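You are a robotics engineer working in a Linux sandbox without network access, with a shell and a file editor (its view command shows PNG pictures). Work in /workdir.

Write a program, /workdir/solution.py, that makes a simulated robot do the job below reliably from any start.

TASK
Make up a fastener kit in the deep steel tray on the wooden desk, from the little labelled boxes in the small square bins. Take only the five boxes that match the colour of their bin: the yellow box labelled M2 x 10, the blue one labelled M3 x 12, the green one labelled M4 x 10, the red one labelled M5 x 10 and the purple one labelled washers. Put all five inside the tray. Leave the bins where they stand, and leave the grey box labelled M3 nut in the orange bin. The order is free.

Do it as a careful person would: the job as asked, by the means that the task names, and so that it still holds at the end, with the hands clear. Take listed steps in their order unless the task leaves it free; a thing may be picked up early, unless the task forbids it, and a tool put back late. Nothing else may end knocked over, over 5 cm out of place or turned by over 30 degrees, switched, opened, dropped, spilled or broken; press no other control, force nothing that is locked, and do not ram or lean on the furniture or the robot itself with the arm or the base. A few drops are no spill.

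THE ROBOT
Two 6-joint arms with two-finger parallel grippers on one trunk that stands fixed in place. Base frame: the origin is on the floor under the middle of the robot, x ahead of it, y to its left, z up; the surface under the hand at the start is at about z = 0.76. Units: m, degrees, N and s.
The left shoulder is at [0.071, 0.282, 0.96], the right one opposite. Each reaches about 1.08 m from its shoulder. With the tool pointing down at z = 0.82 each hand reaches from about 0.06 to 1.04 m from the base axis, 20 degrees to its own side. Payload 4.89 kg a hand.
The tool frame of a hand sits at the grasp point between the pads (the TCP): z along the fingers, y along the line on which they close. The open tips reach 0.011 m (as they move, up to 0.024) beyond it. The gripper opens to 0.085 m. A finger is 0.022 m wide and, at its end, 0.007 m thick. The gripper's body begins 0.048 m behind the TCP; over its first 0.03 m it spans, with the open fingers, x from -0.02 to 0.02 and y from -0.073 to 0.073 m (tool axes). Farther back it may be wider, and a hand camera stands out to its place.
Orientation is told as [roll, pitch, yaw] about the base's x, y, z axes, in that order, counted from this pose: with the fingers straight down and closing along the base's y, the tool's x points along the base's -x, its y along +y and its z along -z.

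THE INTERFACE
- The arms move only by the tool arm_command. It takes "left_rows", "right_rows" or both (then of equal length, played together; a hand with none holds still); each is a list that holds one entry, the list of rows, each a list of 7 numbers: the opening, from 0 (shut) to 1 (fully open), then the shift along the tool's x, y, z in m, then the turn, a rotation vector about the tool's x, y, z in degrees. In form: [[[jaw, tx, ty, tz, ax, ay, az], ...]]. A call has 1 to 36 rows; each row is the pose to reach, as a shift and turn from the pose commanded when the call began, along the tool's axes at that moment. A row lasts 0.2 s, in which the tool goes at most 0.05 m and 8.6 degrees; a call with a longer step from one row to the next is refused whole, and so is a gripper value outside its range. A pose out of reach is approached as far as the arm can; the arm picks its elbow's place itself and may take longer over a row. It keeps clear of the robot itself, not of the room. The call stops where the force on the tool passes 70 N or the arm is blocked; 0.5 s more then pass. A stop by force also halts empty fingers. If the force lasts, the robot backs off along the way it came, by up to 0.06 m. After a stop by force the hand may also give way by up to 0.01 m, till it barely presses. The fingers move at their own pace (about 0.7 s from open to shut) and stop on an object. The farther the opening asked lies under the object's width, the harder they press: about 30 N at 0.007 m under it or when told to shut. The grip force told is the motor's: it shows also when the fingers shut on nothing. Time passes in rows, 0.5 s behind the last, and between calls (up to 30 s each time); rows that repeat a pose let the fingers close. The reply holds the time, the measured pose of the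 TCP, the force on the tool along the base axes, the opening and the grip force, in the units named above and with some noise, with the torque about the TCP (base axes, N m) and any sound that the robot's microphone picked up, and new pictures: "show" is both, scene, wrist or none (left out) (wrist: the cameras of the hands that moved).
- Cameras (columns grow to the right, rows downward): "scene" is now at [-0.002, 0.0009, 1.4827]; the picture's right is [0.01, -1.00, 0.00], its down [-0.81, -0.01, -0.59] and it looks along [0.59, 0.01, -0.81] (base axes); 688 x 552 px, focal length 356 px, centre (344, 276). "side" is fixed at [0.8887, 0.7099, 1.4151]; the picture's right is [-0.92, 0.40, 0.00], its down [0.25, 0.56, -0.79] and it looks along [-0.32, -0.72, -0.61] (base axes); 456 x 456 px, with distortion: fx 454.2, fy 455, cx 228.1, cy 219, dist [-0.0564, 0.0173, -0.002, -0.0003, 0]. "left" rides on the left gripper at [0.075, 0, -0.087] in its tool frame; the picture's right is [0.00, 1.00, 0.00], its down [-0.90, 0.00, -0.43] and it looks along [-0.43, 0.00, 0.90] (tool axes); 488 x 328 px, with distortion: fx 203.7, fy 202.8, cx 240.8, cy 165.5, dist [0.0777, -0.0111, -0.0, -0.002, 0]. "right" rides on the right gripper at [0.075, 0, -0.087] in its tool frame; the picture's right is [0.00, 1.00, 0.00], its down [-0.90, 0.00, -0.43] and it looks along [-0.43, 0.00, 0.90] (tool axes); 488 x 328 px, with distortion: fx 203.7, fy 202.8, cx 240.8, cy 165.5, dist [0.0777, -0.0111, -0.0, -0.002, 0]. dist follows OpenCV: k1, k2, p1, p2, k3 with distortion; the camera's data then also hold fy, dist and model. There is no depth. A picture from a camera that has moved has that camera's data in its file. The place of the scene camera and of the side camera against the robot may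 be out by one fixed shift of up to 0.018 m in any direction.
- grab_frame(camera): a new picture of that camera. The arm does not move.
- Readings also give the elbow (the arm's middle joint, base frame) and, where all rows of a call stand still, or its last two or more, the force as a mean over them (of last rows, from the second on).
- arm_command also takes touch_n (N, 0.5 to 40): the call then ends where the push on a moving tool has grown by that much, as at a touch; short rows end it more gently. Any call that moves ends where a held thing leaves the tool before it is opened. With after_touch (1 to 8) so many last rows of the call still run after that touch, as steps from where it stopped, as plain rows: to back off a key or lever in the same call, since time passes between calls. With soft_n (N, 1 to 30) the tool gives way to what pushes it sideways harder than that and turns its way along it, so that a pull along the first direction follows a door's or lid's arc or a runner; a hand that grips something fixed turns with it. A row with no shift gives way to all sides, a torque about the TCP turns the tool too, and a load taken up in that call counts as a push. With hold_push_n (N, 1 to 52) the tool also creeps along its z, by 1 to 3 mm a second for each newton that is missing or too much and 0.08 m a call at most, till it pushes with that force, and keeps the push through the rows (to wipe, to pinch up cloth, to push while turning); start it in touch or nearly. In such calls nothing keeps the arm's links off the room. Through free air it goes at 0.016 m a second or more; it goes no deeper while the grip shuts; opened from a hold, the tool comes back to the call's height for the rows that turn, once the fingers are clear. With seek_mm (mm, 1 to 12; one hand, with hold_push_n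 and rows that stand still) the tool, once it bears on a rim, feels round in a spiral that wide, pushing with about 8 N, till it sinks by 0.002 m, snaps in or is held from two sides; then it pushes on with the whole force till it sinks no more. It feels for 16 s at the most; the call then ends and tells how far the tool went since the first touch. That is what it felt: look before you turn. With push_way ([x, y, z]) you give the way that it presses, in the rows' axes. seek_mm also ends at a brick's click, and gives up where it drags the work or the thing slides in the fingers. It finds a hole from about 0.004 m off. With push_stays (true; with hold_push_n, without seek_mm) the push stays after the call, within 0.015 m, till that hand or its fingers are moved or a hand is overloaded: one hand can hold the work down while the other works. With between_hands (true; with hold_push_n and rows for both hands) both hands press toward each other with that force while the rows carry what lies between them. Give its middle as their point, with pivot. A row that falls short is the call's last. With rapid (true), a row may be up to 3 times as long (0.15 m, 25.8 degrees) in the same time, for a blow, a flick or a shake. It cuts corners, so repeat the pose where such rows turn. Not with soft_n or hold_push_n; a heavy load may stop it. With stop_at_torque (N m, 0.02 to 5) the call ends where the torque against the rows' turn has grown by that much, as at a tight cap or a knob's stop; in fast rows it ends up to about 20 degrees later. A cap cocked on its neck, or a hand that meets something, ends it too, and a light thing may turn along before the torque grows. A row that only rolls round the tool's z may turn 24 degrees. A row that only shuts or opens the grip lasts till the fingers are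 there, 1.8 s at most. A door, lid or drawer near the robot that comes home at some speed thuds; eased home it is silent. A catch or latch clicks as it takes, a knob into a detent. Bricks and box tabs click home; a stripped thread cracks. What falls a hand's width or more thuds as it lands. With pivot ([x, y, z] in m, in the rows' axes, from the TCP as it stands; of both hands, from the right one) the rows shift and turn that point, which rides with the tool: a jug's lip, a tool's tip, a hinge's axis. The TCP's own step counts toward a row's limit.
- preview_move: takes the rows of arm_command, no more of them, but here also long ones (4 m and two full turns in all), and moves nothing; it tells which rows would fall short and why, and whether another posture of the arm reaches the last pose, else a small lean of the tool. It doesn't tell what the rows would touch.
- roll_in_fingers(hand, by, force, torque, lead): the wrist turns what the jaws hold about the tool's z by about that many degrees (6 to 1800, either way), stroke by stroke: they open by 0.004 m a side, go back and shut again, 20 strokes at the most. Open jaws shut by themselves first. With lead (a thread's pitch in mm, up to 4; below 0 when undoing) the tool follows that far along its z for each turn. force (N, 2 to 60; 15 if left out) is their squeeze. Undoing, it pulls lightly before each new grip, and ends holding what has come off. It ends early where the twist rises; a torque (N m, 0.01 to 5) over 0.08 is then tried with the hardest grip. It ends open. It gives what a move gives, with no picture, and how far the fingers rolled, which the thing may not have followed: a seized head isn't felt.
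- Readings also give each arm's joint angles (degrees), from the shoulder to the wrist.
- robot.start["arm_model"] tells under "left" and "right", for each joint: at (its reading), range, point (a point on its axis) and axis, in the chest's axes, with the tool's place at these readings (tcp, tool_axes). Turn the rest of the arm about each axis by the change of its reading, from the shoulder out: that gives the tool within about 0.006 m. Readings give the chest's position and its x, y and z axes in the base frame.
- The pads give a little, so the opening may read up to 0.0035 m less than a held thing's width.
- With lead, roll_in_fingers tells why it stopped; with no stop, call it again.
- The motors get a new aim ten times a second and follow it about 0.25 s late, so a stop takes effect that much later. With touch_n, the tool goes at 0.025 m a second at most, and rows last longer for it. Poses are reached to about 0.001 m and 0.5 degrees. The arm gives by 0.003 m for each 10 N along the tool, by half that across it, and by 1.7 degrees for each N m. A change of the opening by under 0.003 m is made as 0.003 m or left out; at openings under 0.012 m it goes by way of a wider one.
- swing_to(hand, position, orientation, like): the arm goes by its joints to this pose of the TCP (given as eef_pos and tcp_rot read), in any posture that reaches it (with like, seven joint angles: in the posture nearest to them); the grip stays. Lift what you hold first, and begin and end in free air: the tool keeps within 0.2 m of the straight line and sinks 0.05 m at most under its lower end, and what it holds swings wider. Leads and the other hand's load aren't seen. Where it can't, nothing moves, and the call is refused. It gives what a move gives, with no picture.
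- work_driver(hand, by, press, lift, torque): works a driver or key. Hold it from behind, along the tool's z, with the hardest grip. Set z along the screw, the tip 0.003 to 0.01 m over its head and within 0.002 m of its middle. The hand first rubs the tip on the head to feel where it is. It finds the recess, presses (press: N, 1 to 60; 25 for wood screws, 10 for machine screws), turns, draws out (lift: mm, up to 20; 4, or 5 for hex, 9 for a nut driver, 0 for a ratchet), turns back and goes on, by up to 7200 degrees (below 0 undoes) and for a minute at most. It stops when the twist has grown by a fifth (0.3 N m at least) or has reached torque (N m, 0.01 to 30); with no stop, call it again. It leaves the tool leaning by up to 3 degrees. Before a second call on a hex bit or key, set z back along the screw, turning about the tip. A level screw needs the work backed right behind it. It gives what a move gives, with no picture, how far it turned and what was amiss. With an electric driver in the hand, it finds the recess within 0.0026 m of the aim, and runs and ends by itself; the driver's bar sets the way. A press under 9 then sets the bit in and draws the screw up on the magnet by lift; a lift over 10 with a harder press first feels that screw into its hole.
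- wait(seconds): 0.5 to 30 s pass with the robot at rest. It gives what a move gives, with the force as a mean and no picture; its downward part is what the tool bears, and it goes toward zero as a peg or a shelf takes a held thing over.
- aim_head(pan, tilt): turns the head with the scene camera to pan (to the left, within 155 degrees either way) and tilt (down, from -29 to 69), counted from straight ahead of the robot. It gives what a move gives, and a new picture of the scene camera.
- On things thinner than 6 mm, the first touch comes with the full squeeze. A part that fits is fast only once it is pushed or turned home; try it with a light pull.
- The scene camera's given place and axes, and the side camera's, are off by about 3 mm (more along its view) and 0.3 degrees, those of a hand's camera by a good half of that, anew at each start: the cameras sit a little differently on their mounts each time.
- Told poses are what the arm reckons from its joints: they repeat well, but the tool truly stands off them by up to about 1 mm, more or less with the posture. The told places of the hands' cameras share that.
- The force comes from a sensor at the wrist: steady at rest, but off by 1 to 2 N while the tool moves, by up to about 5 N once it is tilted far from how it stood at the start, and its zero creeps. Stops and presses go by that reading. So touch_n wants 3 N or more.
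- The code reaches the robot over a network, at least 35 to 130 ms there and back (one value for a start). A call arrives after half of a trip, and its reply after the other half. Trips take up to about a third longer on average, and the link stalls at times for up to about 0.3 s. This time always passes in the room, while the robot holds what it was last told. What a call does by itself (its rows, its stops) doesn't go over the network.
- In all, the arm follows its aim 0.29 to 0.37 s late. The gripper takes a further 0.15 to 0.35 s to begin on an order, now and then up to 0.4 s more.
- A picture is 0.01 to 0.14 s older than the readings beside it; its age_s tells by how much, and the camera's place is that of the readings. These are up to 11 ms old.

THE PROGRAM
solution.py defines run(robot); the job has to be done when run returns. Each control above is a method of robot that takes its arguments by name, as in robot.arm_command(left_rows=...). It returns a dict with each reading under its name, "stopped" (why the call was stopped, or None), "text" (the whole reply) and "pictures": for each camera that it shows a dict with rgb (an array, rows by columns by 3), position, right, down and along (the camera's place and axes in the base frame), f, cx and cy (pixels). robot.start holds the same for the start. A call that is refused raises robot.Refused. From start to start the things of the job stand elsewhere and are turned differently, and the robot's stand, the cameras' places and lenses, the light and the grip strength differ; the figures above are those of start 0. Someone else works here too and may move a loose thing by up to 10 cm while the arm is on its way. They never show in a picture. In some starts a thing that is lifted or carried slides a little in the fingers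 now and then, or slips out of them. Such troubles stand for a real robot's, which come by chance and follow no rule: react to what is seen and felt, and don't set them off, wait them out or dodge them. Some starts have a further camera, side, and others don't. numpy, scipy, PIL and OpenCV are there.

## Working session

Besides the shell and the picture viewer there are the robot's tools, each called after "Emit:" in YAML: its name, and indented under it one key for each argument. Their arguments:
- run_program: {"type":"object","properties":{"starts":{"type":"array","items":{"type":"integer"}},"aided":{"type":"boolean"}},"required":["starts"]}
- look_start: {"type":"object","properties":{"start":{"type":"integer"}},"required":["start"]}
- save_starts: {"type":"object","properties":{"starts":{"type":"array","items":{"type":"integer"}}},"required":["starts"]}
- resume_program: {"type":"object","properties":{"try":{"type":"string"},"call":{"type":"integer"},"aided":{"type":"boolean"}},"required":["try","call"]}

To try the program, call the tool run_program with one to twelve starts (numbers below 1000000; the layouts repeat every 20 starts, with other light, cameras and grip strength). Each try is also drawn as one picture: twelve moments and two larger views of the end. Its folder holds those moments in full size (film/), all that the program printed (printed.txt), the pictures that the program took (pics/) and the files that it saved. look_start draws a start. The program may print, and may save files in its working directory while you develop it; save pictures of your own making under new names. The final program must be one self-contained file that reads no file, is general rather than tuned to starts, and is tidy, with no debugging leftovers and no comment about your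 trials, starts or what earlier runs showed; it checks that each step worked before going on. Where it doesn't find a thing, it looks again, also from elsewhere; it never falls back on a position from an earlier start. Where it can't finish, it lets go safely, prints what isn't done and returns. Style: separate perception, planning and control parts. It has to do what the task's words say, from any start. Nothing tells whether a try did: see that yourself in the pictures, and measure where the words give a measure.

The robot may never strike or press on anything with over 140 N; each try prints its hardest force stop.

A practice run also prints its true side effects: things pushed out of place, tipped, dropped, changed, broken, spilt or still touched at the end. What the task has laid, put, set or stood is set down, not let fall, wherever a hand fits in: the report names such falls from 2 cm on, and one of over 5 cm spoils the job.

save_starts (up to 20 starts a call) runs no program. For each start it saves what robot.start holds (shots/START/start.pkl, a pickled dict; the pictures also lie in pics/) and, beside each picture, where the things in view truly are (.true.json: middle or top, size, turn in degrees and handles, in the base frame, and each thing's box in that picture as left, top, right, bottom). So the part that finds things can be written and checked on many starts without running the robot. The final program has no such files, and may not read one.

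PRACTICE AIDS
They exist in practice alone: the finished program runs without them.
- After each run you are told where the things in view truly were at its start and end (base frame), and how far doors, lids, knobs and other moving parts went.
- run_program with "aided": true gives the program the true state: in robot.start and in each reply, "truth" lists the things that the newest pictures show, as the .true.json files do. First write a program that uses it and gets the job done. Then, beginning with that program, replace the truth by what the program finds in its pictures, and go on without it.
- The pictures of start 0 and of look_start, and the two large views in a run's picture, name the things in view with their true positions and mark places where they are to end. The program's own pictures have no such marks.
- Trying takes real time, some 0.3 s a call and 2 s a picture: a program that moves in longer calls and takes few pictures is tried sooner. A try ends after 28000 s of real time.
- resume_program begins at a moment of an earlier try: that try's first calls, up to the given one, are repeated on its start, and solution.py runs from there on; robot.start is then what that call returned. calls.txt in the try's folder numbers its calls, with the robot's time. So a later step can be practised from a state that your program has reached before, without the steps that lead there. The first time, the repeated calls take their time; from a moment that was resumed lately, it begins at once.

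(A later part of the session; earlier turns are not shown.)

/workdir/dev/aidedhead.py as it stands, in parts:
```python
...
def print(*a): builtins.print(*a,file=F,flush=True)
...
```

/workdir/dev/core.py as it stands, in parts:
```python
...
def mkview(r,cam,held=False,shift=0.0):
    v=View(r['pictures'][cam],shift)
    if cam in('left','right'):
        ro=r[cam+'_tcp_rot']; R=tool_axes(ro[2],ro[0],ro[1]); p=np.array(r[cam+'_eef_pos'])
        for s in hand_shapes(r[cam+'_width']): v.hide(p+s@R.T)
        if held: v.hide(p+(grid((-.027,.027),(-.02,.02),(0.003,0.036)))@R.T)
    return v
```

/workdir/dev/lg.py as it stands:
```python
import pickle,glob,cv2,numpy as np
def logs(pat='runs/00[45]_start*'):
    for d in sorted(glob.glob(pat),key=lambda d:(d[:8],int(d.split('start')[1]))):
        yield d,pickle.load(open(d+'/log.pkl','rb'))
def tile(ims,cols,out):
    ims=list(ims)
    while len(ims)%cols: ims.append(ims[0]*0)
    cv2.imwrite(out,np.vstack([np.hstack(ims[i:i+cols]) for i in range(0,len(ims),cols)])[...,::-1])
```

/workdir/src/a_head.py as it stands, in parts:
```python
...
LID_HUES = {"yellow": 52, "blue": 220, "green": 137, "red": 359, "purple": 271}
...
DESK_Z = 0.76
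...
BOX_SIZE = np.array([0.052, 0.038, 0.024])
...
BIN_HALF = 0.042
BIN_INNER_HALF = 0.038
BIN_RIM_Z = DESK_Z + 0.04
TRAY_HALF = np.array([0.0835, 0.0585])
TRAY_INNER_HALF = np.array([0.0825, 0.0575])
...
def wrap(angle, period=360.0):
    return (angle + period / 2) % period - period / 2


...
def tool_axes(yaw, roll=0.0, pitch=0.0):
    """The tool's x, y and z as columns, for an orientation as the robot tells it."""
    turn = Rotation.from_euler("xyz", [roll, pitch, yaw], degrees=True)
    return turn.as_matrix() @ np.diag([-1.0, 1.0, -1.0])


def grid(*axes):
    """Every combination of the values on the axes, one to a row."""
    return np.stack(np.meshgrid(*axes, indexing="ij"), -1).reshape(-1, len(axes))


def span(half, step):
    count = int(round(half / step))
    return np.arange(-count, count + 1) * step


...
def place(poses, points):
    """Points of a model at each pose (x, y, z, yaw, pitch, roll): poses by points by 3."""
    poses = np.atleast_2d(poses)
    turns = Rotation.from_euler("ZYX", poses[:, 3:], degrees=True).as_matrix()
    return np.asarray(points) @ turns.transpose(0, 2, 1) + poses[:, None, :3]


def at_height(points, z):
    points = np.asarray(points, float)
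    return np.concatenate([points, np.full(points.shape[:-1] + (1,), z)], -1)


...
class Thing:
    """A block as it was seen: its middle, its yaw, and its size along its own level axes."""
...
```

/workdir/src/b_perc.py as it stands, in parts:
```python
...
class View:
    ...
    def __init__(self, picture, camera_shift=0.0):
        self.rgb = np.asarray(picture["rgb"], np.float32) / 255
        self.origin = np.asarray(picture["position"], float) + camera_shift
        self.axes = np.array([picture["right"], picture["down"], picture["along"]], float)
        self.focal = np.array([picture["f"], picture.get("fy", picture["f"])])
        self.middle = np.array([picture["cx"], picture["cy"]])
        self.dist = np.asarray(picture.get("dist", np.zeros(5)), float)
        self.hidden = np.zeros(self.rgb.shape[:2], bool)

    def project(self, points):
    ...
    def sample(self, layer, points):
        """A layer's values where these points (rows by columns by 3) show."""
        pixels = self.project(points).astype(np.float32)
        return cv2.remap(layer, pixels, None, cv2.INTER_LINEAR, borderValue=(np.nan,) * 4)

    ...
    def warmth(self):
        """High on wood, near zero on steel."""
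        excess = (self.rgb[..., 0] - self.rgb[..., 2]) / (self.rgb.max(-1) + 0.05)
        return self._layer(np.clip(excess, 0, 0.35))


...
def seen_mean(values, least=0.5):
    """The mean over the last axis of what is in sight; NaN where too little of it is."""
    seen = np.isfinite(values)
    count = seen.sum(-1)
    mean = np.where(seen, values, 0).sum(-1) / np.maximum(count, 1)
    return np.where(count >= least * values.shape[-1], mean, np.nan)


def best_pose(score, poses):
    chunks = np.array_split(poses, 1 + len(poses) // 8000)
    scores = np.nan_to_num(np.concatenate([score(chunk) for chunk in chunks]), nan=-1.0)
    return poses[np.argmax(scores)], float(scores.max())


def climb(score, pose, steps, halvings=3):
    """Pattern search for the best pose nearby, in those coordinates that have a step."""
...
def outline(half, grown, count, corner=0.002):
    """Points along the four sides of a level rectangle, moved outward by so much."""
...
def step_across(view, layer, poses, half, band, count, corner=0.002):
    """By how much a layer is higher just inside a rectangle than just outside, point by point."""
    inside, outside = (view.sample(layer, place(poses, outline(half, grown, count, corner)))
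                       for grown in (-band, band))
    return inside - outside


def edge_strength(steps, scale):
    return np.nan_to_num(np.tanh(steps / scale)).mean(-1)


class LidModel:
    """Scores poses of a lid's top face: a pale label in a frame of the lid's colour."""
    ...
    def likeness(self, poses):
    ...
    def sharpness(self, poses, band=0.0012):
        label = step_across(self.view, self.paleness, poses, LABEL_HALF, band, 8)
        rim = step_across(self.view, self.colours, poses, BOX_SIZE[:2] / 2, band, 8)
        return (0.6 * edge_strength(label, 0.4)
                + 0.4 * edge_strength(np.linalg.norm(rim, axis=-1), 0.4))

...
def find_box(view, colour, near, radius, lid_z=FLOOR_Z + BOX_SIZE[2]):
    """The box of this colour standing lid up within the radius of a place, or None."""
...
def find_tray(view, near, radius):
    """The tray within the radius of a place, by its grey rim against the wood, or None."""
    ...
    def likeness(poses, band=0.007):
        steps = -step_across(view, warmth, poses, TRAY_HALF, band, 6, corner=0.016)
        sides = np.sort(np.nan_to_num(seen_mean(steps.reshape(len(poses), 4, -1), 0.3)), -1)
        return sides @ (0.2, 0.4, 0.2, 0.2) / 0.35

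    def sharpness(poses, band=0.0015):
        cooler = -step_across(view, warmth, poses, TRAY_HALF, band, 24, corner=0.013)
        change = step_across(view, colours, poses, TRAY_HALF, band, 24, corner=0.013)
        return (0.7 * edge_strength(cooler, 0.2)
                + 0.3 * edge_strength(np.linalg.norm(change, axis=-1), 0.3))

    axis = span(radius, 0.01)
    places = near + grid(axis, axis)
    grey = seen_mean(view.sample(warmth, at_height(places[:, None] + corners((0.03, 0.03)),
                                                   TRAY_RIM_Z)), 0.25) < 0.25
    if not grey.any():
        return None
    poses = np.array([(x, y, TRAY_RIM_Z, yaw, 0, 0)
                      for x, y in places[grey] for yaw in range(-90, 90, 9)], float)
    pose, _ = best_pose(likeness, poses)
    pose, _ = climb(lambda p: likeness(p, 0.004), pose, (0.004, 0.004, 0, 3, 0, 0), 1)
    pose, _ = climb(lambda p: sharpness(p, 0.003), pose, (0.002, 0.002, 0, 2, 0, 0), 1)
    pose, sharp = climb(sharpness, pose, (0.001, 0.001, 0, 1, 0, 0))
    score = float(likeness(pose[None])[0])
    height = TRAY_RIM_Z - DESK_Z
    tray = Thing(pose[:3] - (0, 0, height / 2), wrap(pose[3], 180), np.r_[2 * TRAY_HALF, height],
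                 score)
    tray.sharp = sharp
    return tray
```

```bash
cd /workdir && cat > dev/e3.py <<'E'
import sys,time,pickle,json; sys.path.insert(0,'dev')
from lg import *; from core import *
np.set_printoptions(precision=1,suppress=True,linewidth=200)
t0=time.time()
for s in range(20):
    r=pickle.load(open(f'shots/{s}/start.pkl','rb'))
    tr=[t for cam in('scene','left','right') for t in json.load(open(f'shots/{s}/pics/000_{cam}.true.json'))['things']]
    bx={tuple(t['centre']):t for t in tr if t['name'] in('screw box','washer box')}
    W=dict(zip(['red','purple','green','yellow','blue'],sorted(bx.values(),key=lambda t:(round(t['centre'][1],2),t['centre'][0]))))
    W['tray']=[t for t in tr if t['name']=='ultrasonic tank'][0]
    out=''
    for cam in('scene','left','right'):
        v=mkview(r,cam); out+=' |'+cam[0]
        for c in ['tray']+list(LID_HUES):
            b=find_tray(v,np.array([0.75,0]),0.4) if c=='tray' else find_box(v,c,np.array([0.7,0]),0.55)
            if b is None: out+='   -   '; continue
            e=np.linalg.norm(b.xy-W[c]['centre'][:2])*1e3
            out+=f" {b.score*100:2.0f}/{e:<2.0f} " if e<40 else f" {b.score*100:2.0f}!!! "
    print(f'{s:2}',out)
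print(time.time()-t0)
E
python dev/e3.py
```

```text
 0  |s 71/12  33/3   31/27  43/12  53/11  47/12  |l 92/6   39/3   31/4     -    26!!!    -    |r 88/7   47/4   45/5   38/3   54/3   43/4  
 1  |s 63/9     -    37/20  43/10  55/13  43/13  |l 31!!!  30/15  30/10  52/5   73/5     -    |r 74/6     -      -    26/2   61/2   34/2  
 2  |s 63/7   37/22  37/18  40/4   59/4   44/3   |l 30!!!  23/9   32/18  51/2   76/1     -    |r 64/7     -    39/5   23/3   59/4   34/4  
 3  |s 55/24  41/15  37/19  42/24  66/23  45/25  |l 68/3   17/8   17/4   45/5   60/6     -    |r 52/5     -    42/11  26/2   55/1   37/2  
 4  |s 58/11  29/20  36/28  36/17  58/13  46/14  |l 47!!!  17/1   21/2   43/0   56/1     -    |r 51/7   31/7   43/8   28/4   58/3   37/5  
 5  |s 75/5   33/12  26/12  35/4   47/4   33/1   |l 60/8   29/12  18/7   50/9   26!!!  45/10  |r 57/4   13!!!    -    38/3   67/3   30/2  
 6  |s 76/9   31/13  27/4   40/7   56/8   42/8   |l 81/3   26/1   15/11  56/2     -    50/3   |r 52/6   47/11  46/15  26/2   57/2   40/2  
 7  |s 90/8   32/12  27/17  33/5   52/3   35/3   |l 38!!!  28/2   24/10  54/3   43/10  52/4   |r 28/8     -      -    32/11  56/4   35/15 
 8  |s 64/3   33/18  31/12  47/9   49/9   37/18  |l 29!!!  29/2   19/2   53/2   78/4   52/3   |r 79/10  16!!!  32/30  41/4   64/3   41/3  
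 9  |s 75/14  29/29    -    33/4   42/13  31/26  |l 60!!!  25/10  22/3   57/7     -    48/12  |r 50/3   31/15  45/4   28/1   57/2   41/1  
10  |s 70/11  29/20  28/12  35/11  49/10  38/10  |l 82/4   23/10  18/13  55/5   29!!!  47/4   |r 57/5   33/10  26/2   31/3   50/3   34/3  
11  |s 72/12  29/22  29/17  39/20  50/17  39/19  |l 58!!!  23/19  18/15  49/3   62/2   45/2   |r 82/6   45/12  48/5   39/5   69/4   47/4  
12  |s 77/18  32/29  25/34  40/20  49/20  38/22  |l 37/5   19/9   16/3   51/7   22/7   37/10  |r 32!!!  18!!!  42/9   26/14  63/1   41/2  
13  |s 84/10  39/5   35/6   35/9   54/7   38/6   |l 32!!!  26/9   25/4   49/5   69/7     -    |r 69/7   15!!!  17!!!  36/2   66/2   41/4  
14  |s 67/9   31/12  21/11  33/5   49/3   35/4   |l 49!!!  19/9   26/14  56/1   15!!!    -    |r 37!!!    -    50/4   37/11  64/1   44/2  
15  |s 72/15  29/9   31/14  39/15  56/14  42/16  |l 80/4   34/3   19/5   50/6   71/7   48/7   |r 28!!!    -    44/4   29/3   67/3   45/3  
16  |s 79/17  28/13  24/18  34/18  45/17  32/20  |l 90/4   27/4   19/6   56/5   27!!!  49/6   |r 58/9     -      -    35/5   63/4   29/5  
17  |s 86/11  32/9   23/9   39/10  44/11  33/14  |l 68/6   33/1   20/1   40/13  27!!!    -    |r 33!!!  24/4     -    26/4   46/4   34/5  
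18  |s 79/14  40/28  40/8   44/12  62/12  48/13  |l 43!!!  17/2   18/3   44/3   61/4     -    |r 37/5     -      -    27/3   57/3   37/2  
19  |s 63/9   31/27  27/24  38/15  40/13  34/16  |l 67/6   24/13  22/4   47/3     -    45/6   |r 58/5   40/7   48/14  27/18  57/3   38/3  
48.281569957733154
```

```bash
cd /workdir && python - <<'E'
s=open('src/b_perc.py').read()
a=s.index("    poses = np.array([(x, y, TRAY_RIM_Z, yaw, 0, 0)")
b=s.index("    height = TRAY_RIM_Z - DESK_Z")
s=s[:a]+'''    poses = np.c_[at_height(places[grey], TRAY_RIM_Z), np.zeros((grey.sum(), 3))]
    matches = [best_pose(likeness, poses + (0, 0, 0, yaw, 0, 0)) for yaw in range(-90, 90, 9)]
    fits = []
    for pose, _ in sorted(matches, key=lambda match: -match[1])[:8]:
        pose, _ = climb(lambda p: likeness(p, 0.004), pose, (0.004, 0.004, 0, 3, 0, 0), 1)
        pose, _ = climb(lambda p: sharpness(p, 0.003), pose, (0.002, 0.002, 0, 2, 0, 0), 1)
        fits.append(climb(sharpness, pose, (0.001, 0.001, 0, 1, 0, 0)))
    pose, sharp = max(fits, key=lambda fit: fit[1])
    score = float(likeness(pose[None])[0])
'''+s[b:]
open('src/b_perc.py','w').write(s)
E
python dev/e2.py
```

```text
004_start1 False mean[ 0.9 -0.2] max[1.1 1.  0.6] [5.1 6.2] | True mean[ 1.4 -0.1] max[2.1 1.1 1.2] [5.4 4.5]
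004_start2 False mean[0.7 0.1] max[2.2 1.3 0.8] [3.6 4.4] | True mean[0.5 0.5] max[1.4 1.3 1.2] [4.2 4.5]
004_start3 False mean[0.1 0.2] max[0.5 1.1 0.5] [4.3 5.5] | True mean[0.9 0.7] max[1.3 2.1 0.9] [3.2 4.1]
004_start4 False mean[ 3.2 -2.7] max[22.6 24.8 89.5] [3.4 3.5] | True mean[ 5.4 -4.7] max[22.3 24.8 89.2] [3.4 3.5]
004_start5 False mean[1.1 0.1] max[1.7 0.8 1.1] [3.7 4.8] | True mean[2.7 0.3] max[3.5 1.7 1. ] [2.2 3.9]
004_start6 False mean[0.4 0.5] max[1.4 0.8 0.8] [4.5 3.9] | True mean[0.9 1. ] max[2.6 2.2 0.8] [4.6 3.9]
005_start7 False mean[0.4 0.5] max[1.2 1.5 0.5] [3.8 6.2] | True mean[1.2 0.5] max[2.1 1.  0.8] [3.5 4.3]
005_start8 False mean[ 0.4 -0.9] max[1.5 2.5 0.6] [5.7 5.7] | True mean[ 1.1 -0.9] max[3.3 2.2 2. ] [4.6 4.1]
005_start9 False mean[ 1.4 -0.9] max[2.5 1.7 1.5] [6.7 5.5] | True mean[ 2.3 -1.7] max[2.7 3.  0.8] [6.7 3.9]
005_start10 False mean[1.1 1.4] max[2.7 1.8 1.4] [5.9 5.1] | True mean[1.7 1.7] max[2.  3.3 0.4] [6.3 4.3]
005_start11 False mean[ 0.4 -0.2] max[2.  0.9 0.5] [6.1 6.4] | True mean[ 1.3 -0.1] max[2.6 0.7 0.6] [4.6 4.5]
005_start12 False mean[ 0.9 -1. ] max[3.4 1.8 0.6] [6.  5.4] | True mean[ 2.4 -1.2] max[3.2 2.7 1.4] [6.7 4.2]
005_start13 False mean[1.3 1. ] max[1.8 1.7 0.9] [4.3 5.2] | True mean[2.4 1. ] max[3.  1.5 0.4] [4.6 4.3]
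005_start14 False mean[-0.8 -0.6] max[2.9 1.2 0.5] [5.4 5.5] | True mean[0.3 0.4] max[2.  1.6 0.5] [4.4 4.1]
005_start15 False mean[0.7 0.6] max[2.  1.6 1.4] [3.8 4.8] | True mean[1.7 0.3] max[2.2 1.7 1.1] [3.8 3.3]
005_start16 False mean[-0.   0.1] max[0.8 1.2 0.6] [4.  6.3] | True mean[1.4 0.3] max[2.4 1.8 0.6] [3.2 3.8]
52.93947911262512
```

```bash
cd /workdir && cat > dev/v4.py <<'E'
import sys,time,pickle; sys.path.insert(0,'dev')
from lg import *; from core import *; from col import loc
ims=[]
for pat in ['004_start4','005_start12','005_start14','005_start9','005_start10','005_start8']:
  for d,L in logs('runs/'+pat):
    B=pickle.load(open(d+'/bias.pkl','rb')); worst=[]
    for tag,r in L:
        if tag in('trayview','pushed'):
            cam=list(r['pictures'])[0]; R=tool_axes(r[cam+'_tcp_rot'][2]); t=r['world']['tray']
            if np.linalg.norm(np.array(t['centre'][:2])-r[cam+'_eef_pos'][:2])>0.12: continue
            v=mkview(r,cam,r['held'],-R@B[cam]); T=find_tray(v,np.array(t['centre'][:2])+0.004,0.11)
            worst.append((np.linalg.norm(T.xy-t['centre'][:2])+abs(wrap(T.yaw-t['yaw'],180))/1000,v,T,t,r,cam))
    e,v,T,t,r,cam=max(worst,key=lambda w:w[0]); print(d,e,T.sharp,T.score)
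    im=cv2.resize(r['pictures'][cam]['rgb'],None,fx=2.5,fy=2.5,interpolation=cv2.INTER_CUBIC)
    for th,col in((t,(0,255,0)),({'centre':T.centre,'yaw':T.yaw},(255,0,255))):
        for q in v.project(loc(th,outline(TRAY_HALF,0,8,.013)[:,:2],0.83)): cv2.circle(im,tuple(((q+.5)*2.5-.5).round().astype(int)),1,col,-1)
    ims.append(im[:480,290:930])
tile(ims,3,'pics/m.png')
E
python dev/v4.py
```

```text
runs/004_start4 0.12272503734127868 0.3524337410926819 0.33618021011352545
runs/005_start12 0.004316205765058311 0.5421318411827087 0.6956405639648439
runs/005_start14 0.0030671505739849523 0.7974910736083984 0.6704532645997547
runs/005_start9 0.003782536453183682 0.5532492995262146 0.7267482791628157
runs/005_start10 0.003647419578003587 0.5051703453063965 0.6547706723213197
runs/005_start8 0.002830860338048578 0.6560527086257935 0.7654816252844675
```

View /workdir/pics/m.png

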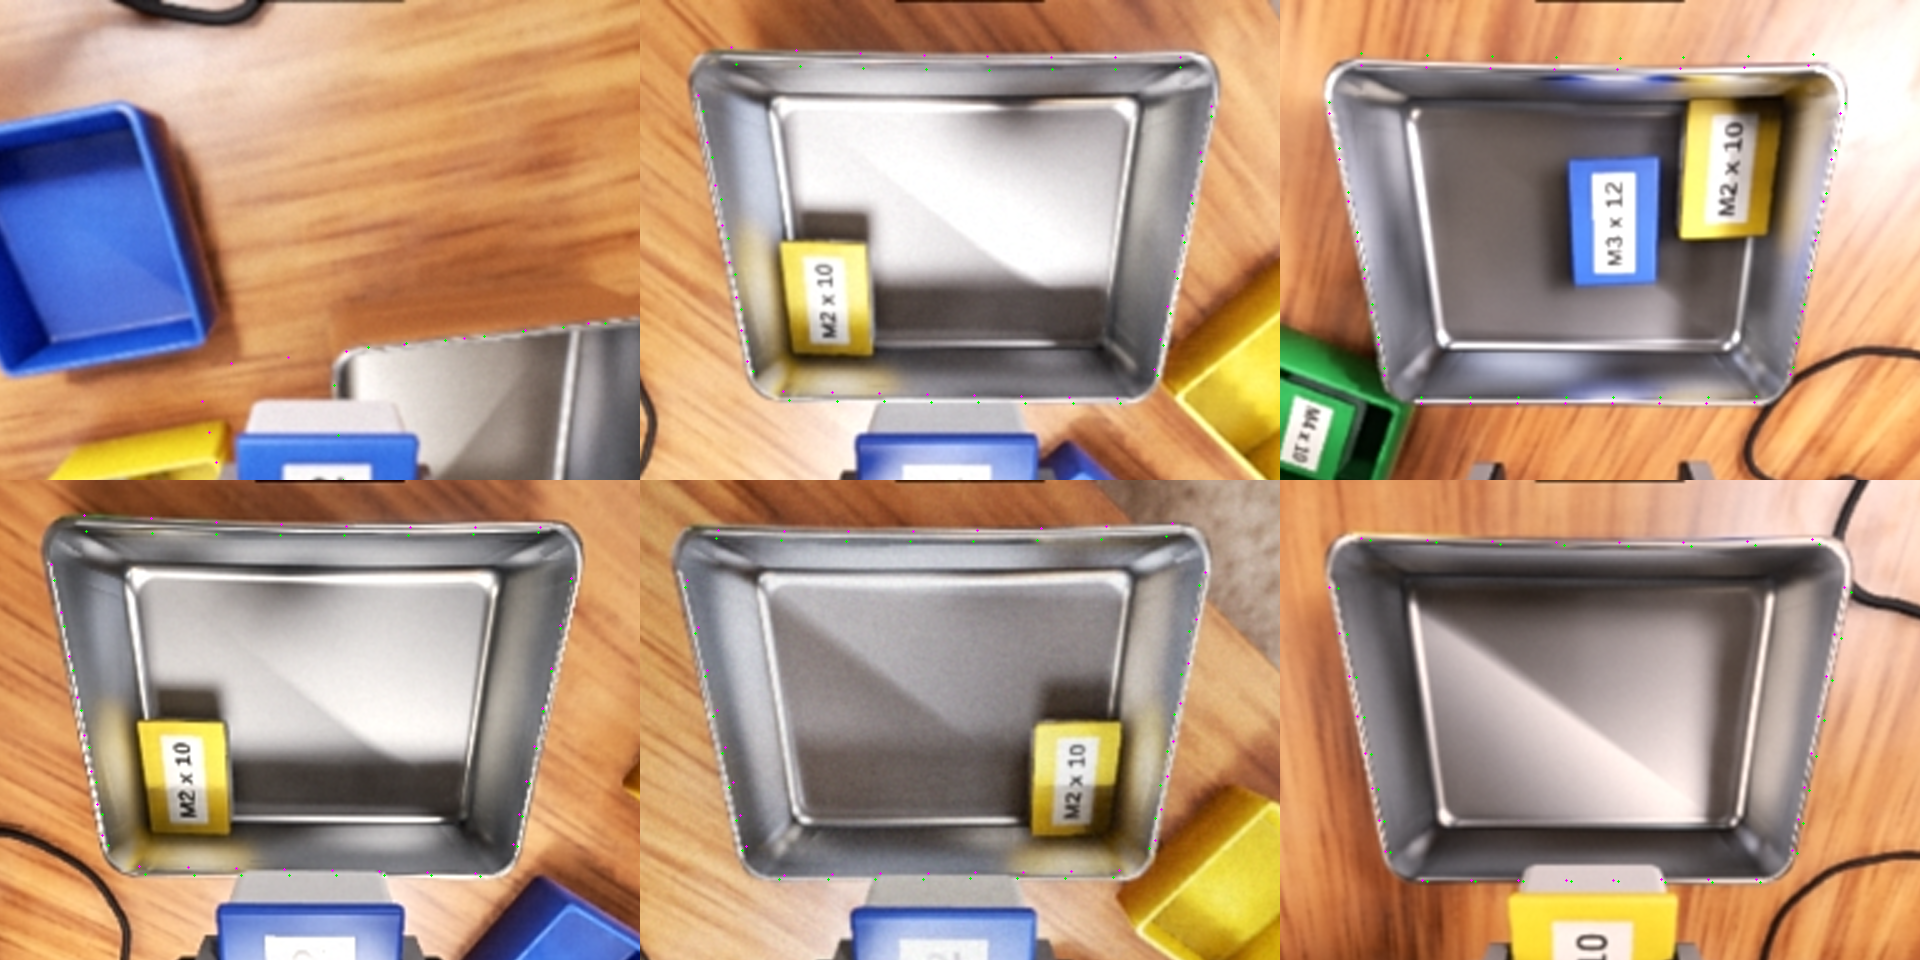

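```bash
cd /workdir && cat > dev/e4.py <<'E'
import sys,time,pickle; sys.path.insert(0,'dev')
from lg import *; from core import *
np.set_printoptions(precision=1,suppress=True,linewidth=200)
offs=np.arange(-0.006,0.0061,0.00025)
for d,L in logs():
    B=pickle.load(open(d+'/bias.pkl','rb')); O={}
    for tag,r in L:
        if tag in('after','pushed'):
            cam=list(r['pictures'])[0]; R=tool_axes(r[cam+'_tcp_rot'][2]); t=r['world']['tray']
            if np.linalg.norm(np.array(t['centre'][:2])-r[cam+'_eef_pos'][:2])>0.06: continue
            v=mkview(r,cam,r['held'],-R@B[cam]); w=v.warmth()
            yaw=r[cam+'_tcp_rot'][2]+90
            pose=np.array([[*t['centre'][:2],0.83,yaw+wrap(t['yaw']-yaw,180),0,0]])
            prof=np.array([np.nan_to_num(np.tanh(-step_across(v,w,pose,TRAY_HALF+o,0.001,24,0.016)/.2)).reshape(4,-1).mean(1) for o in offs])
            o=offs[prof.argmax(0)]*1e3; o[prof.max(0)<0.3]=np.nan
            O.setdefault(cam,[]).append(o)
    print(d,{k:np.nanmedian(v,0) for k,v in O.items()})
E
python dev/e4.py 2>/dev/null
```

```text
runs/004_start1 {'left': array([ 0.3, -1.4,  0.8, -0.9]), 'right': array([-0.2,  1. ,  1.3,  nan])}
runs/004_start2 {'right': array([0.3, 1.8, 0.8, 0.5])}
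runs/004_start3 {'left': array([ 2.6, -0.2,  0.8,  0.5]), 'right': array([ 0. ,  0.8, -0.2,  0. ])}
runs/004_start4 {'right': array([ 0.3,  1. ,  0.8, -0.7])}
runs/004_start5 {'left': array([3. , 0.8, 1.8, 0.9]), 'right': array([ 1. ,  0.5,  1.3, -0.5])}
runs/004_start6 {'right': array([2. , 0.8, 1.8, 0.8])}
runs/005_start7 {'left': array([2.1, 0. , 0.3, 1.5]), 'right': array([-0.5,  0.8,  0.8, -0.4])}
runs/005_start8 {'left': array([-1.5,  3. ,  2. , -0.6]), 'right': array([-1. ,  0.3, -0.5,  0. ])}
runs/005_start9 {'left': array([2.3, 1.3, 2.4, 0.8]), 'right': array([-0.2,  2.3,  1.8,  0.9])}
runs/005_start10 {'left': array([2.9, 1.3, 2.4, 1.1]), 'right': array([ 1.8, -1.2,  0.5,  nan])}
runs/005_start11 {'left': array([-0.4,  0.6, -0.5,  0.8]), 'right': array([0.3, 0.8, 1.3, 0. ])}
runs/005_start12 {'left': array([1.3, 2.6, 3.3, nan]), 'right': array([-1.2,  0.3, -0.7,  nan])}
runs/005_start13 {'left': array([ 3.5, -0.2,  2.3,  0.5]), 'right': array([ 0.8, -0.7,  0.8, -1. ])}
runs/005_start14 {'left': array([-0.1,  1.1, -2.2,  3. ]), 'right': array([1.3, 1.5, 1.3, 0.8])}
runs/005_start15 {'left': array([2.1, 1.9, 1.8, 1.1]), 'right': array([0.3, 0. , 0.5, 0.3])}
runs/005_start16 {'left': array([-0.1,  1.1,  0.1,  0.9]), 'right': array([ 0. , -1. , -1. ,  0.8])}
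```

```bash
cd /workdir && python - <<'E'
import re,glob,numpy as np
rows=[]
for f in sorted(glob.glob('/workdir/runs/00[45]_*/detail.txt')+glob.glob('/workdir/runs/004_*/printed.txt')):
    prev=None
    for l in open(f):
        m=re.search(r'inhand (\w+) \[(.*?)\] tilt (\d+)',l)
        if m:
            v=np.array(m.group(2).split(),float)
            if v[2]<0.06 and (abs(v[0])>0.0015 or v[2]>0.0178 or int(m.group(3))>0):
                key=(m.group(1),tuple((v*500).round()))
                if key!=prev: print(f.split('/')[-2],m.group(1),(v*1000).round(1),m.group(3),end=' ; ')
                prev=key
E
```

```text
004_start1 red [-0.3  0.1 15.7] 1 ; 004_start2 yellow [ 0.4 -0.5 20.7] 1 ; 004_start2 yellow [ 1.3 -0.5 20.7] 2 ; 004_start2 blue [ 1.3 -0.2 21. ] 1 ; 004_start2 blue [ 1.5 -0.9 21.5] 2 ; 004_start3 yellow [-0.4 -0.3 21. ] 0 ; 004_start3 yellow [-0.4 -0.3 21.2] 0 ; 004_start3 blue [-0.2 -0.6 18.7] 0 ; 004_start3 blue [-0.  -1.1 18.2] 0 ; 004_start3 blue [ 0.  -0.5 19. ] 1 ; 004_start3 purple [ 0.2  0.4 21.2] 0 ; 004_start4 yellow [-0.6 -0.4 16. ] 1 ; 004_start4 green [-0.3 -0.6 16.1] 1 ; 004_start5 purple [ 0.2 -0.4 16.4] 1 ; 004_start6 blue [ 2.1 -0.6 15.9] 0 ; 005_start11 blue [ 0.5  0.4 15.2] 1 ; 005_start11 green [ 1.1 -0.9 16.2] 1 ; 005_start11 red [ 0.  -0.4 15.4] 1 ; 005_start12 blue [-0.1 -0.4 16.6] 1 ; 005_start12 purple [ 0.3  0.6 15.9] 1 ; 005_start13 yellow [ 0.3  0.1 15.8] 1 ; 005_start13 yellow [ 1.1 -0.3 16.5] 1 ; 005_start13 green [ 0.1  0.6 16.1] 1 ; 005_start13 red [ 0.   0.2 15.6] 1 ; 005_start13 purple [ 0.1 -0.1 16.3] 1 ; 005_start14 yellow [ 1.3  0.3 20.2] 1 ; 005_start14 blue [ 0.4  0.2 20.7] 1 ; 005_start14 blue [ 1.8  0.3 20.2] 1 ; 005_start14 green [ 0.4  0.2 15.6] 1 ; 005_start14 green [-0.3 -0.6 18.5] 0 ; 005_start14 green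 [ 0.5  0.5 21. ] 0 ; 005_start14 purple [ 0.   0.2 16.2] 1 ; 005_start15 green [-0.4 -0.  15.8] 1 ; 005_start15 red [-0.1 -0.  20.5] 1 ; 005_start15 red [ 0.4  0.1 22.8] 1 ; 005_start15 red [-0.   0.3 28.5] 1 ; 005_start16 blue [ 0.1  0.2 16.4] 1 ; 005_start16 red [ 0.3  0.1 16.8] 1 ; 005_start16 purple [-0.7  0.  15.7] 1 ; 005_start7 yellow [ 0.6  0.6 16.6] 1 ; 005_start8 yellow [-0.3  0.7 25.6] 1 ; 005_start8 yellow [-0.3  0.8 24.9] 0 ; 005_start8 yellow [-0.6  0.3 25.1] 0 ; 005_start8 blue [ 0.9 -0.7 14.9] 1 ; 005_start8 blue [-0.5  0.2 15.5] 1 ; 005_start8 purple [-0.3 -0.2 20.7] 0 ; 005_start9 blue [ 0.5 -0.2 16.5] 1 ; 005_start9 green [ 0.  -0.6 15.5] 1 ; 005_start9 green [-1.7  2.  16.3] 1 ; 005_start9 red [-0.7  1.9 16.3] 1 ; 005_start9 purple [ 0.2 -0.7 16.2] 1 ; 005_start9 purple [-1.2  1.8 16.1] 1 ; 
```

```bash
cd /workdir && python - <<'E'
s=open('src/a_head.py').read()
s=s.replace("TRAY_HALF = np.array([0.0835, 0.0585])","TRAY_HALF = np.array([0.0843, 0.0592])")
open('src/a_head.py','w').write(s)
s=open('src/b_perc.py').read()
s=s.replace("""np.array([picture["cx"], picture["cy"]])""","""np.array([picture["cx"], picture["cy"]]) - 0.5""")
s=s.rstrip()+'''


def find_bin(view, box):
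    """The bin that this box stands in, or None."""
    colours = view.colours()
    tints = [view.tint(colour) for colour in LID_HUES]
    rim_half = np.full(2, (BIN_HALF + BIN_INNER_HALF) / 2)
    outer, inner = np.full(2, BIN_HALF), np.full(2, BIN_INNER_HALF)
    pose = np.r_[box.xy, BIN_RIM_Z, box.yaw, 0, 0]
    nearby = place(pose, at_height(grid(span(0.045, 0.005), span(0.045, 0.005)), 0.0))
    tint = max(tints, key=lambda layer: np.nansum(view.sample(layer, nearby)))

    def rim_tint(poses):
        rim = view.sample(tint, place(poses, outline(rim_half, 0, 8, 0.006)))
        return seen_mean(np.minimum(rim / 0.3, 1), 0.4)

    def likeness(poses, band=0.003):
        # Each wall's outline is its rim or its foot, whichever is farther out in the picture.
        lowered = poses - (0, 0, BIN_RIM_Z - DESK_Z, 0, 0, 0)
        outlined = np.fmax(*(step_across(view, tint, p, outer, band, 8, 0.008)
                             for p in (poses, lowered)))
        opening = step_across(view, colours, poses, inner, band, 8, 0.008).mean(-1)
        return rim_tint(poses) * (edge_strength(outlined, 0.4) + edge_strength(-opening, 0.2)) / 2

    around = grid(span(0.021, 0.003), span(0.021, 0.003), [0], span(45, 5)[1:], [0], [0])
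    pose, _ = best_pose(likeness, pose + around)
    pose, score = climb(lambda p: likeness(p, 0.0018), pose, (0.002, 0.002, 0, 2, 0, 0), 2)
    height = BIN_RIM_Z - DESK_Z
    return Thing(pose[:3] - (0, 0, height / 2), wrap(pose[3], 90), np.r_[2 * outer, height], score)


def find_held_lid(view, colour, tcp, yaw):
    """Where a lid held level between the fingers is: (along the tool's x, below the TCP), or None."""
    lid = LidModel(view, colour)
    ahead = tool_axes(yaw)[:, 0]

    def score(offsets):
        places = tcp + offsets[:, :1] * ahead - offsets[:, 1:] * (0, 0, 1)
        poses = np.c_[places, np.tile((yaw, 0, 0), (len(places), 1))]
        return lid.sharpness(poses, 0.001) - 8 * np.abs(offsets[:, 0])

    offset, sharpness = best_pose(score, grid(span(0.008, 0.0005), np.arange(-0.004, 0.022, 0.0005)))
    return offset, sharpness

'''
open('src/b_perc.py','w').write(s)
E
python dev/e2.py
cat > dev/e5.py <<'E'
import sys,time,pickle; sys.path.insert(0,'dev')
from lg import *; from core import *
np.set_printoptions(precision=1,suppress=True,linewidth=200)
t0=time.time()
for d,L in logs():
    B=pickle.load(open(d+'/bias.pkl','rb')); E=[];H=[];N=[]
    for tag,r in L:
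        if not r.get('pictures') or tag in('end','survey','lostview','lostview2','tilted'): continue
        cam=list(r['pictures'])[0]; R=tool_axes(r[cam+'_tcp_rot'][2])
        if tag[:4]=='look':
            c=tag.split()[1];  t=r['world'][c]
            if np.linalg.norm(np.array(t['centre'][:2])-r[cam+'_eef_pos'][:2])>0.01 or t['tilt']>3: continue
            v=mkview(r,cam,None,-R@B[cam]); b=find_box(v,c,np.array(t['centre'][:2]),0.11)
            b.centre[:2]+=np.random.uniform(-.012,.012,2); b.yaw+=np.random.uniform(-30,30)
            n=find_bin(v,b); e=R.T@(n.centre-t['centre'])*1e3
            E.append([e[0],e[1],wrap(n.yaw,90),n.score*10])
        if tag in('lift','trayview','set') and r['held']:
            t=r['world'][r['held']]; p=np.array(r[cam+'_eef_pos']); tr=R.T@(np.array(t['centre'])-p)
            if np.linalg.norm(tr)>0.04: continue
            o,s=find_held_lid(mkview(r,cam,None,-R@B[cam]),r['held'],p,r[cam+'_tcp_rot'][2])
            H.append([(o[0]-tr[0])*1e3,(o[1]-tr[2]+0.012)*1e3,s*10])
        if tag=='after':
            for c,t in r['world'].items():
                if c!='tray' and np.linalg.norm(np.array(t['centre'])-r['world']['tray']['centre'])<0.08:
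                    N.append(find_bin(mkview(r,cam),Thing(np.array(t['centre']),t['yaw'],BOX_SIZE)).score*10)
    print(d[5:],'bin',np.mean(E,0)[:2],np.abs(E).max(0)[:3],np.min(E,0)[3].round(1),'neg',np.max(N).round(1),'held',np.mean(H,0)[:2],np.abs(H).max(0)[:2],np.min(H,0)[2].round(1))
print(time.time()-t0)
E
python dev/e5.py
```

```text
004_start1 False mean[ 0.7 -0. ] max[1.1 0.8 0.5] [5.4 5.7] | True mean[ 0.8 -0.1] max[1.6 1.1 1.2] [5.6 4.4]
004_start2 False mean[ 0.9 -0.3] max[3.3 1.3 1. ] [3.6 4.5] | True mean[1.5 0.1] max[3.1 1.2 1.5] [4.2 4.1]
004_start3 False mean[0.1 0.4] max[0.5 1.3 0.5] [4.3 6.3] | True mean[0.5 0.2] max[0.9 1.7 0.6] [3.1 4.2]
004_start4 False mean[ 2.8 -2.7] max[22.  25.4 89.4] [3.4 3.5] | True mean[ 5.4 -4.9] max[22.  25.5 88.8] [3.1 3.6]
004_start5 False mean[0.9 0.3] max[1.7 0.8 0.8] [3.9 5.8] | True mean[ 2.1 -0.2] max[2.3 0.9 0.8] [2.2 3.8]
004_start6 False mean[0.5 0.5] max[0.9 0.8 0.5] [4.7 4.2] | True mean[0.9 0.8] max[2.2 1.  0.8] [4.8 4.1]
005_start7 False mean[0.4 0.4] max[1.2 1.3 0.6] [3.9 6.3] | True mean[1.  0.5] max[1.8 0.9 0.8] [3.6 3.7]
005_start8 False mean[ 0.3 -1.2] max[1.3 2.3 0.5] [5.8 6.1] | True mean[ 0.8 -0.4] max[2.7 2.5 2.2] [4.7 3.2]
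005_start9 False mean[ 1.  -0.9] max[2.2 1.9 0.9] [6.9 6.6] | True mean[ 1.8 -1.5] max[2.5 2.2 0.5] [7.1 4.5]
005_start10 False mean[0.8 1. ] max[1.9 1.7 0.4] [6.1 5.8] | True mean[1.2 0.9] max[1.8 2.1 0.9] [6.3 4.4]
005_start11 False mean[ 0.3 -0.4] max[1.6 1.  0.4] [5.7 6.5] | True mean[ 1.  -0.2] max[2.4 0.7 0.6] [4.5 4.1]
005_start12 False mean[ 0.7 -0.8] max[2.7 1.1 0.8] [6.1 6.4] | True mean[ 2.  -1.4] max[2.8 2.5 2.4] [6.7 3.5]
005_start13 False mean[1.1 1.3] max[1.4 2.  0.5] [4.6 6.1] | True mean[2.  1.6] max[2.6 2.1 0.4] [4.5 4.1]
005_start14 False mean[-0.8 -0.5] max[2.9 1.2 0.4] [5.3 6.6] | True mean[-0.2 -0. ] max[2.8 0.5 0.6] [4.3 4.5]
005_start15 False mean[0.5 0.1] max[1.6 0.7 1.1] [3.9 5.8] | True mean[1.2 0. ] max[1.7 1.4 1.1] [3.8 3.5]
005_start16 False mean[-0.2  0.2] max[0.7 1.5 0.2] [4.3 5.8] | True mean[0.9 1. ] max[1.8 2.7 0.6] [3.9 3.7]
49.736271381378174
004_start1 bin [ 1.3 -0. ] [2.5 0.3 0.8] 6.3 neg 1.2 held [ 1.3 -0.9] [2.5 2.6] 2.0
004_start2 bin [1.5 0.2] [2.4 0.4 1.5] 6.4 neg 0.9 held [ 1.5 -2.3] [3.1 4.1] 5.0
004_start3 bin [1.5 0.3] [2.2 1.1 1.7] 6.3 neg 0.9 held [ 0.7 -0.8] [2.8 3.7] 2.3
004_start4 bin [1.4 0.1] [2.8 0.4 0.8] 6.3 neg 0.9 held [ 2.2 -2.6] [3.4 5.6] 5.3
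004_start5 bin [ 1.9 -0. ] [3.1 0.8 1.1] 5.7 neg 1.4 held [ 1.7 -1.9] [3.9 5. ] 2.5
004_start6 bin [ 1.7 -0.1] [3.8 0.7 0.9] 6.2 neg 0.9 held [ 1.5 -3.2] [2.7 4.4] 5.0
005_start7 bin [1.9 0.1] [2.5 0.4 1.1] 6.4 neg 1.3 held [ 1.2 -1.5] [2.8 3.2] 1.8
005_start8 bin [ 1.2 -0.1] [2.7 0.5 0.4] 6.4 neg 0.9 held [0.1 0.5] [5.4 9. ] 2.0
005_start9 bin [1.9 0.3] [3.5 1.  3.5] 5.5 neg 1.2 held [ 1.6 -4.3] [3.8 8. ] 2.1
005_start10 bin [1.7 0. ] [3.  0.9 0.9] 5.7 neg 1.0 held [ 1.4 -3.1] [4.5 7.9] 1.6
005_start11 bin [1.6 0. ] [3.2 0.4 0.2] 6.3 neg 1.0 held [ 0.9 -1.2] [2.6 3. ] 2.2
005_start12 bin [1.5 0. ] [2.5 0.5 4. ] 5.7 neg 1.1 held [ 1.5 -2.1] [5.2 7.5] 1.8
005_start13 bin [ 1.  -0.2] [2.3 1.6 3.5] 5.8 neg 1.5 held [ 2.2 -1.6] [6.2 5.7] 3.1
005_start14 bin [1.4 0.2] [2.8 0.6 0.7] 6.2 neg 1.0 held [ 1.  -2.9] [3.7 5. ] 1.3
005_start15 bin [1.7 0.3] [2.4 1.3 0.8] 6.0 neg 0.9 held [ 1.  -1.8] [2.5 4.1] 2.0
005_start16 bin [1.  0.2] [2.1 0.7 0.8] 6.6 neg 0.8 held [ 0.7 -0.5] [1.5 2.2] 2.5
53.56371569633484
```

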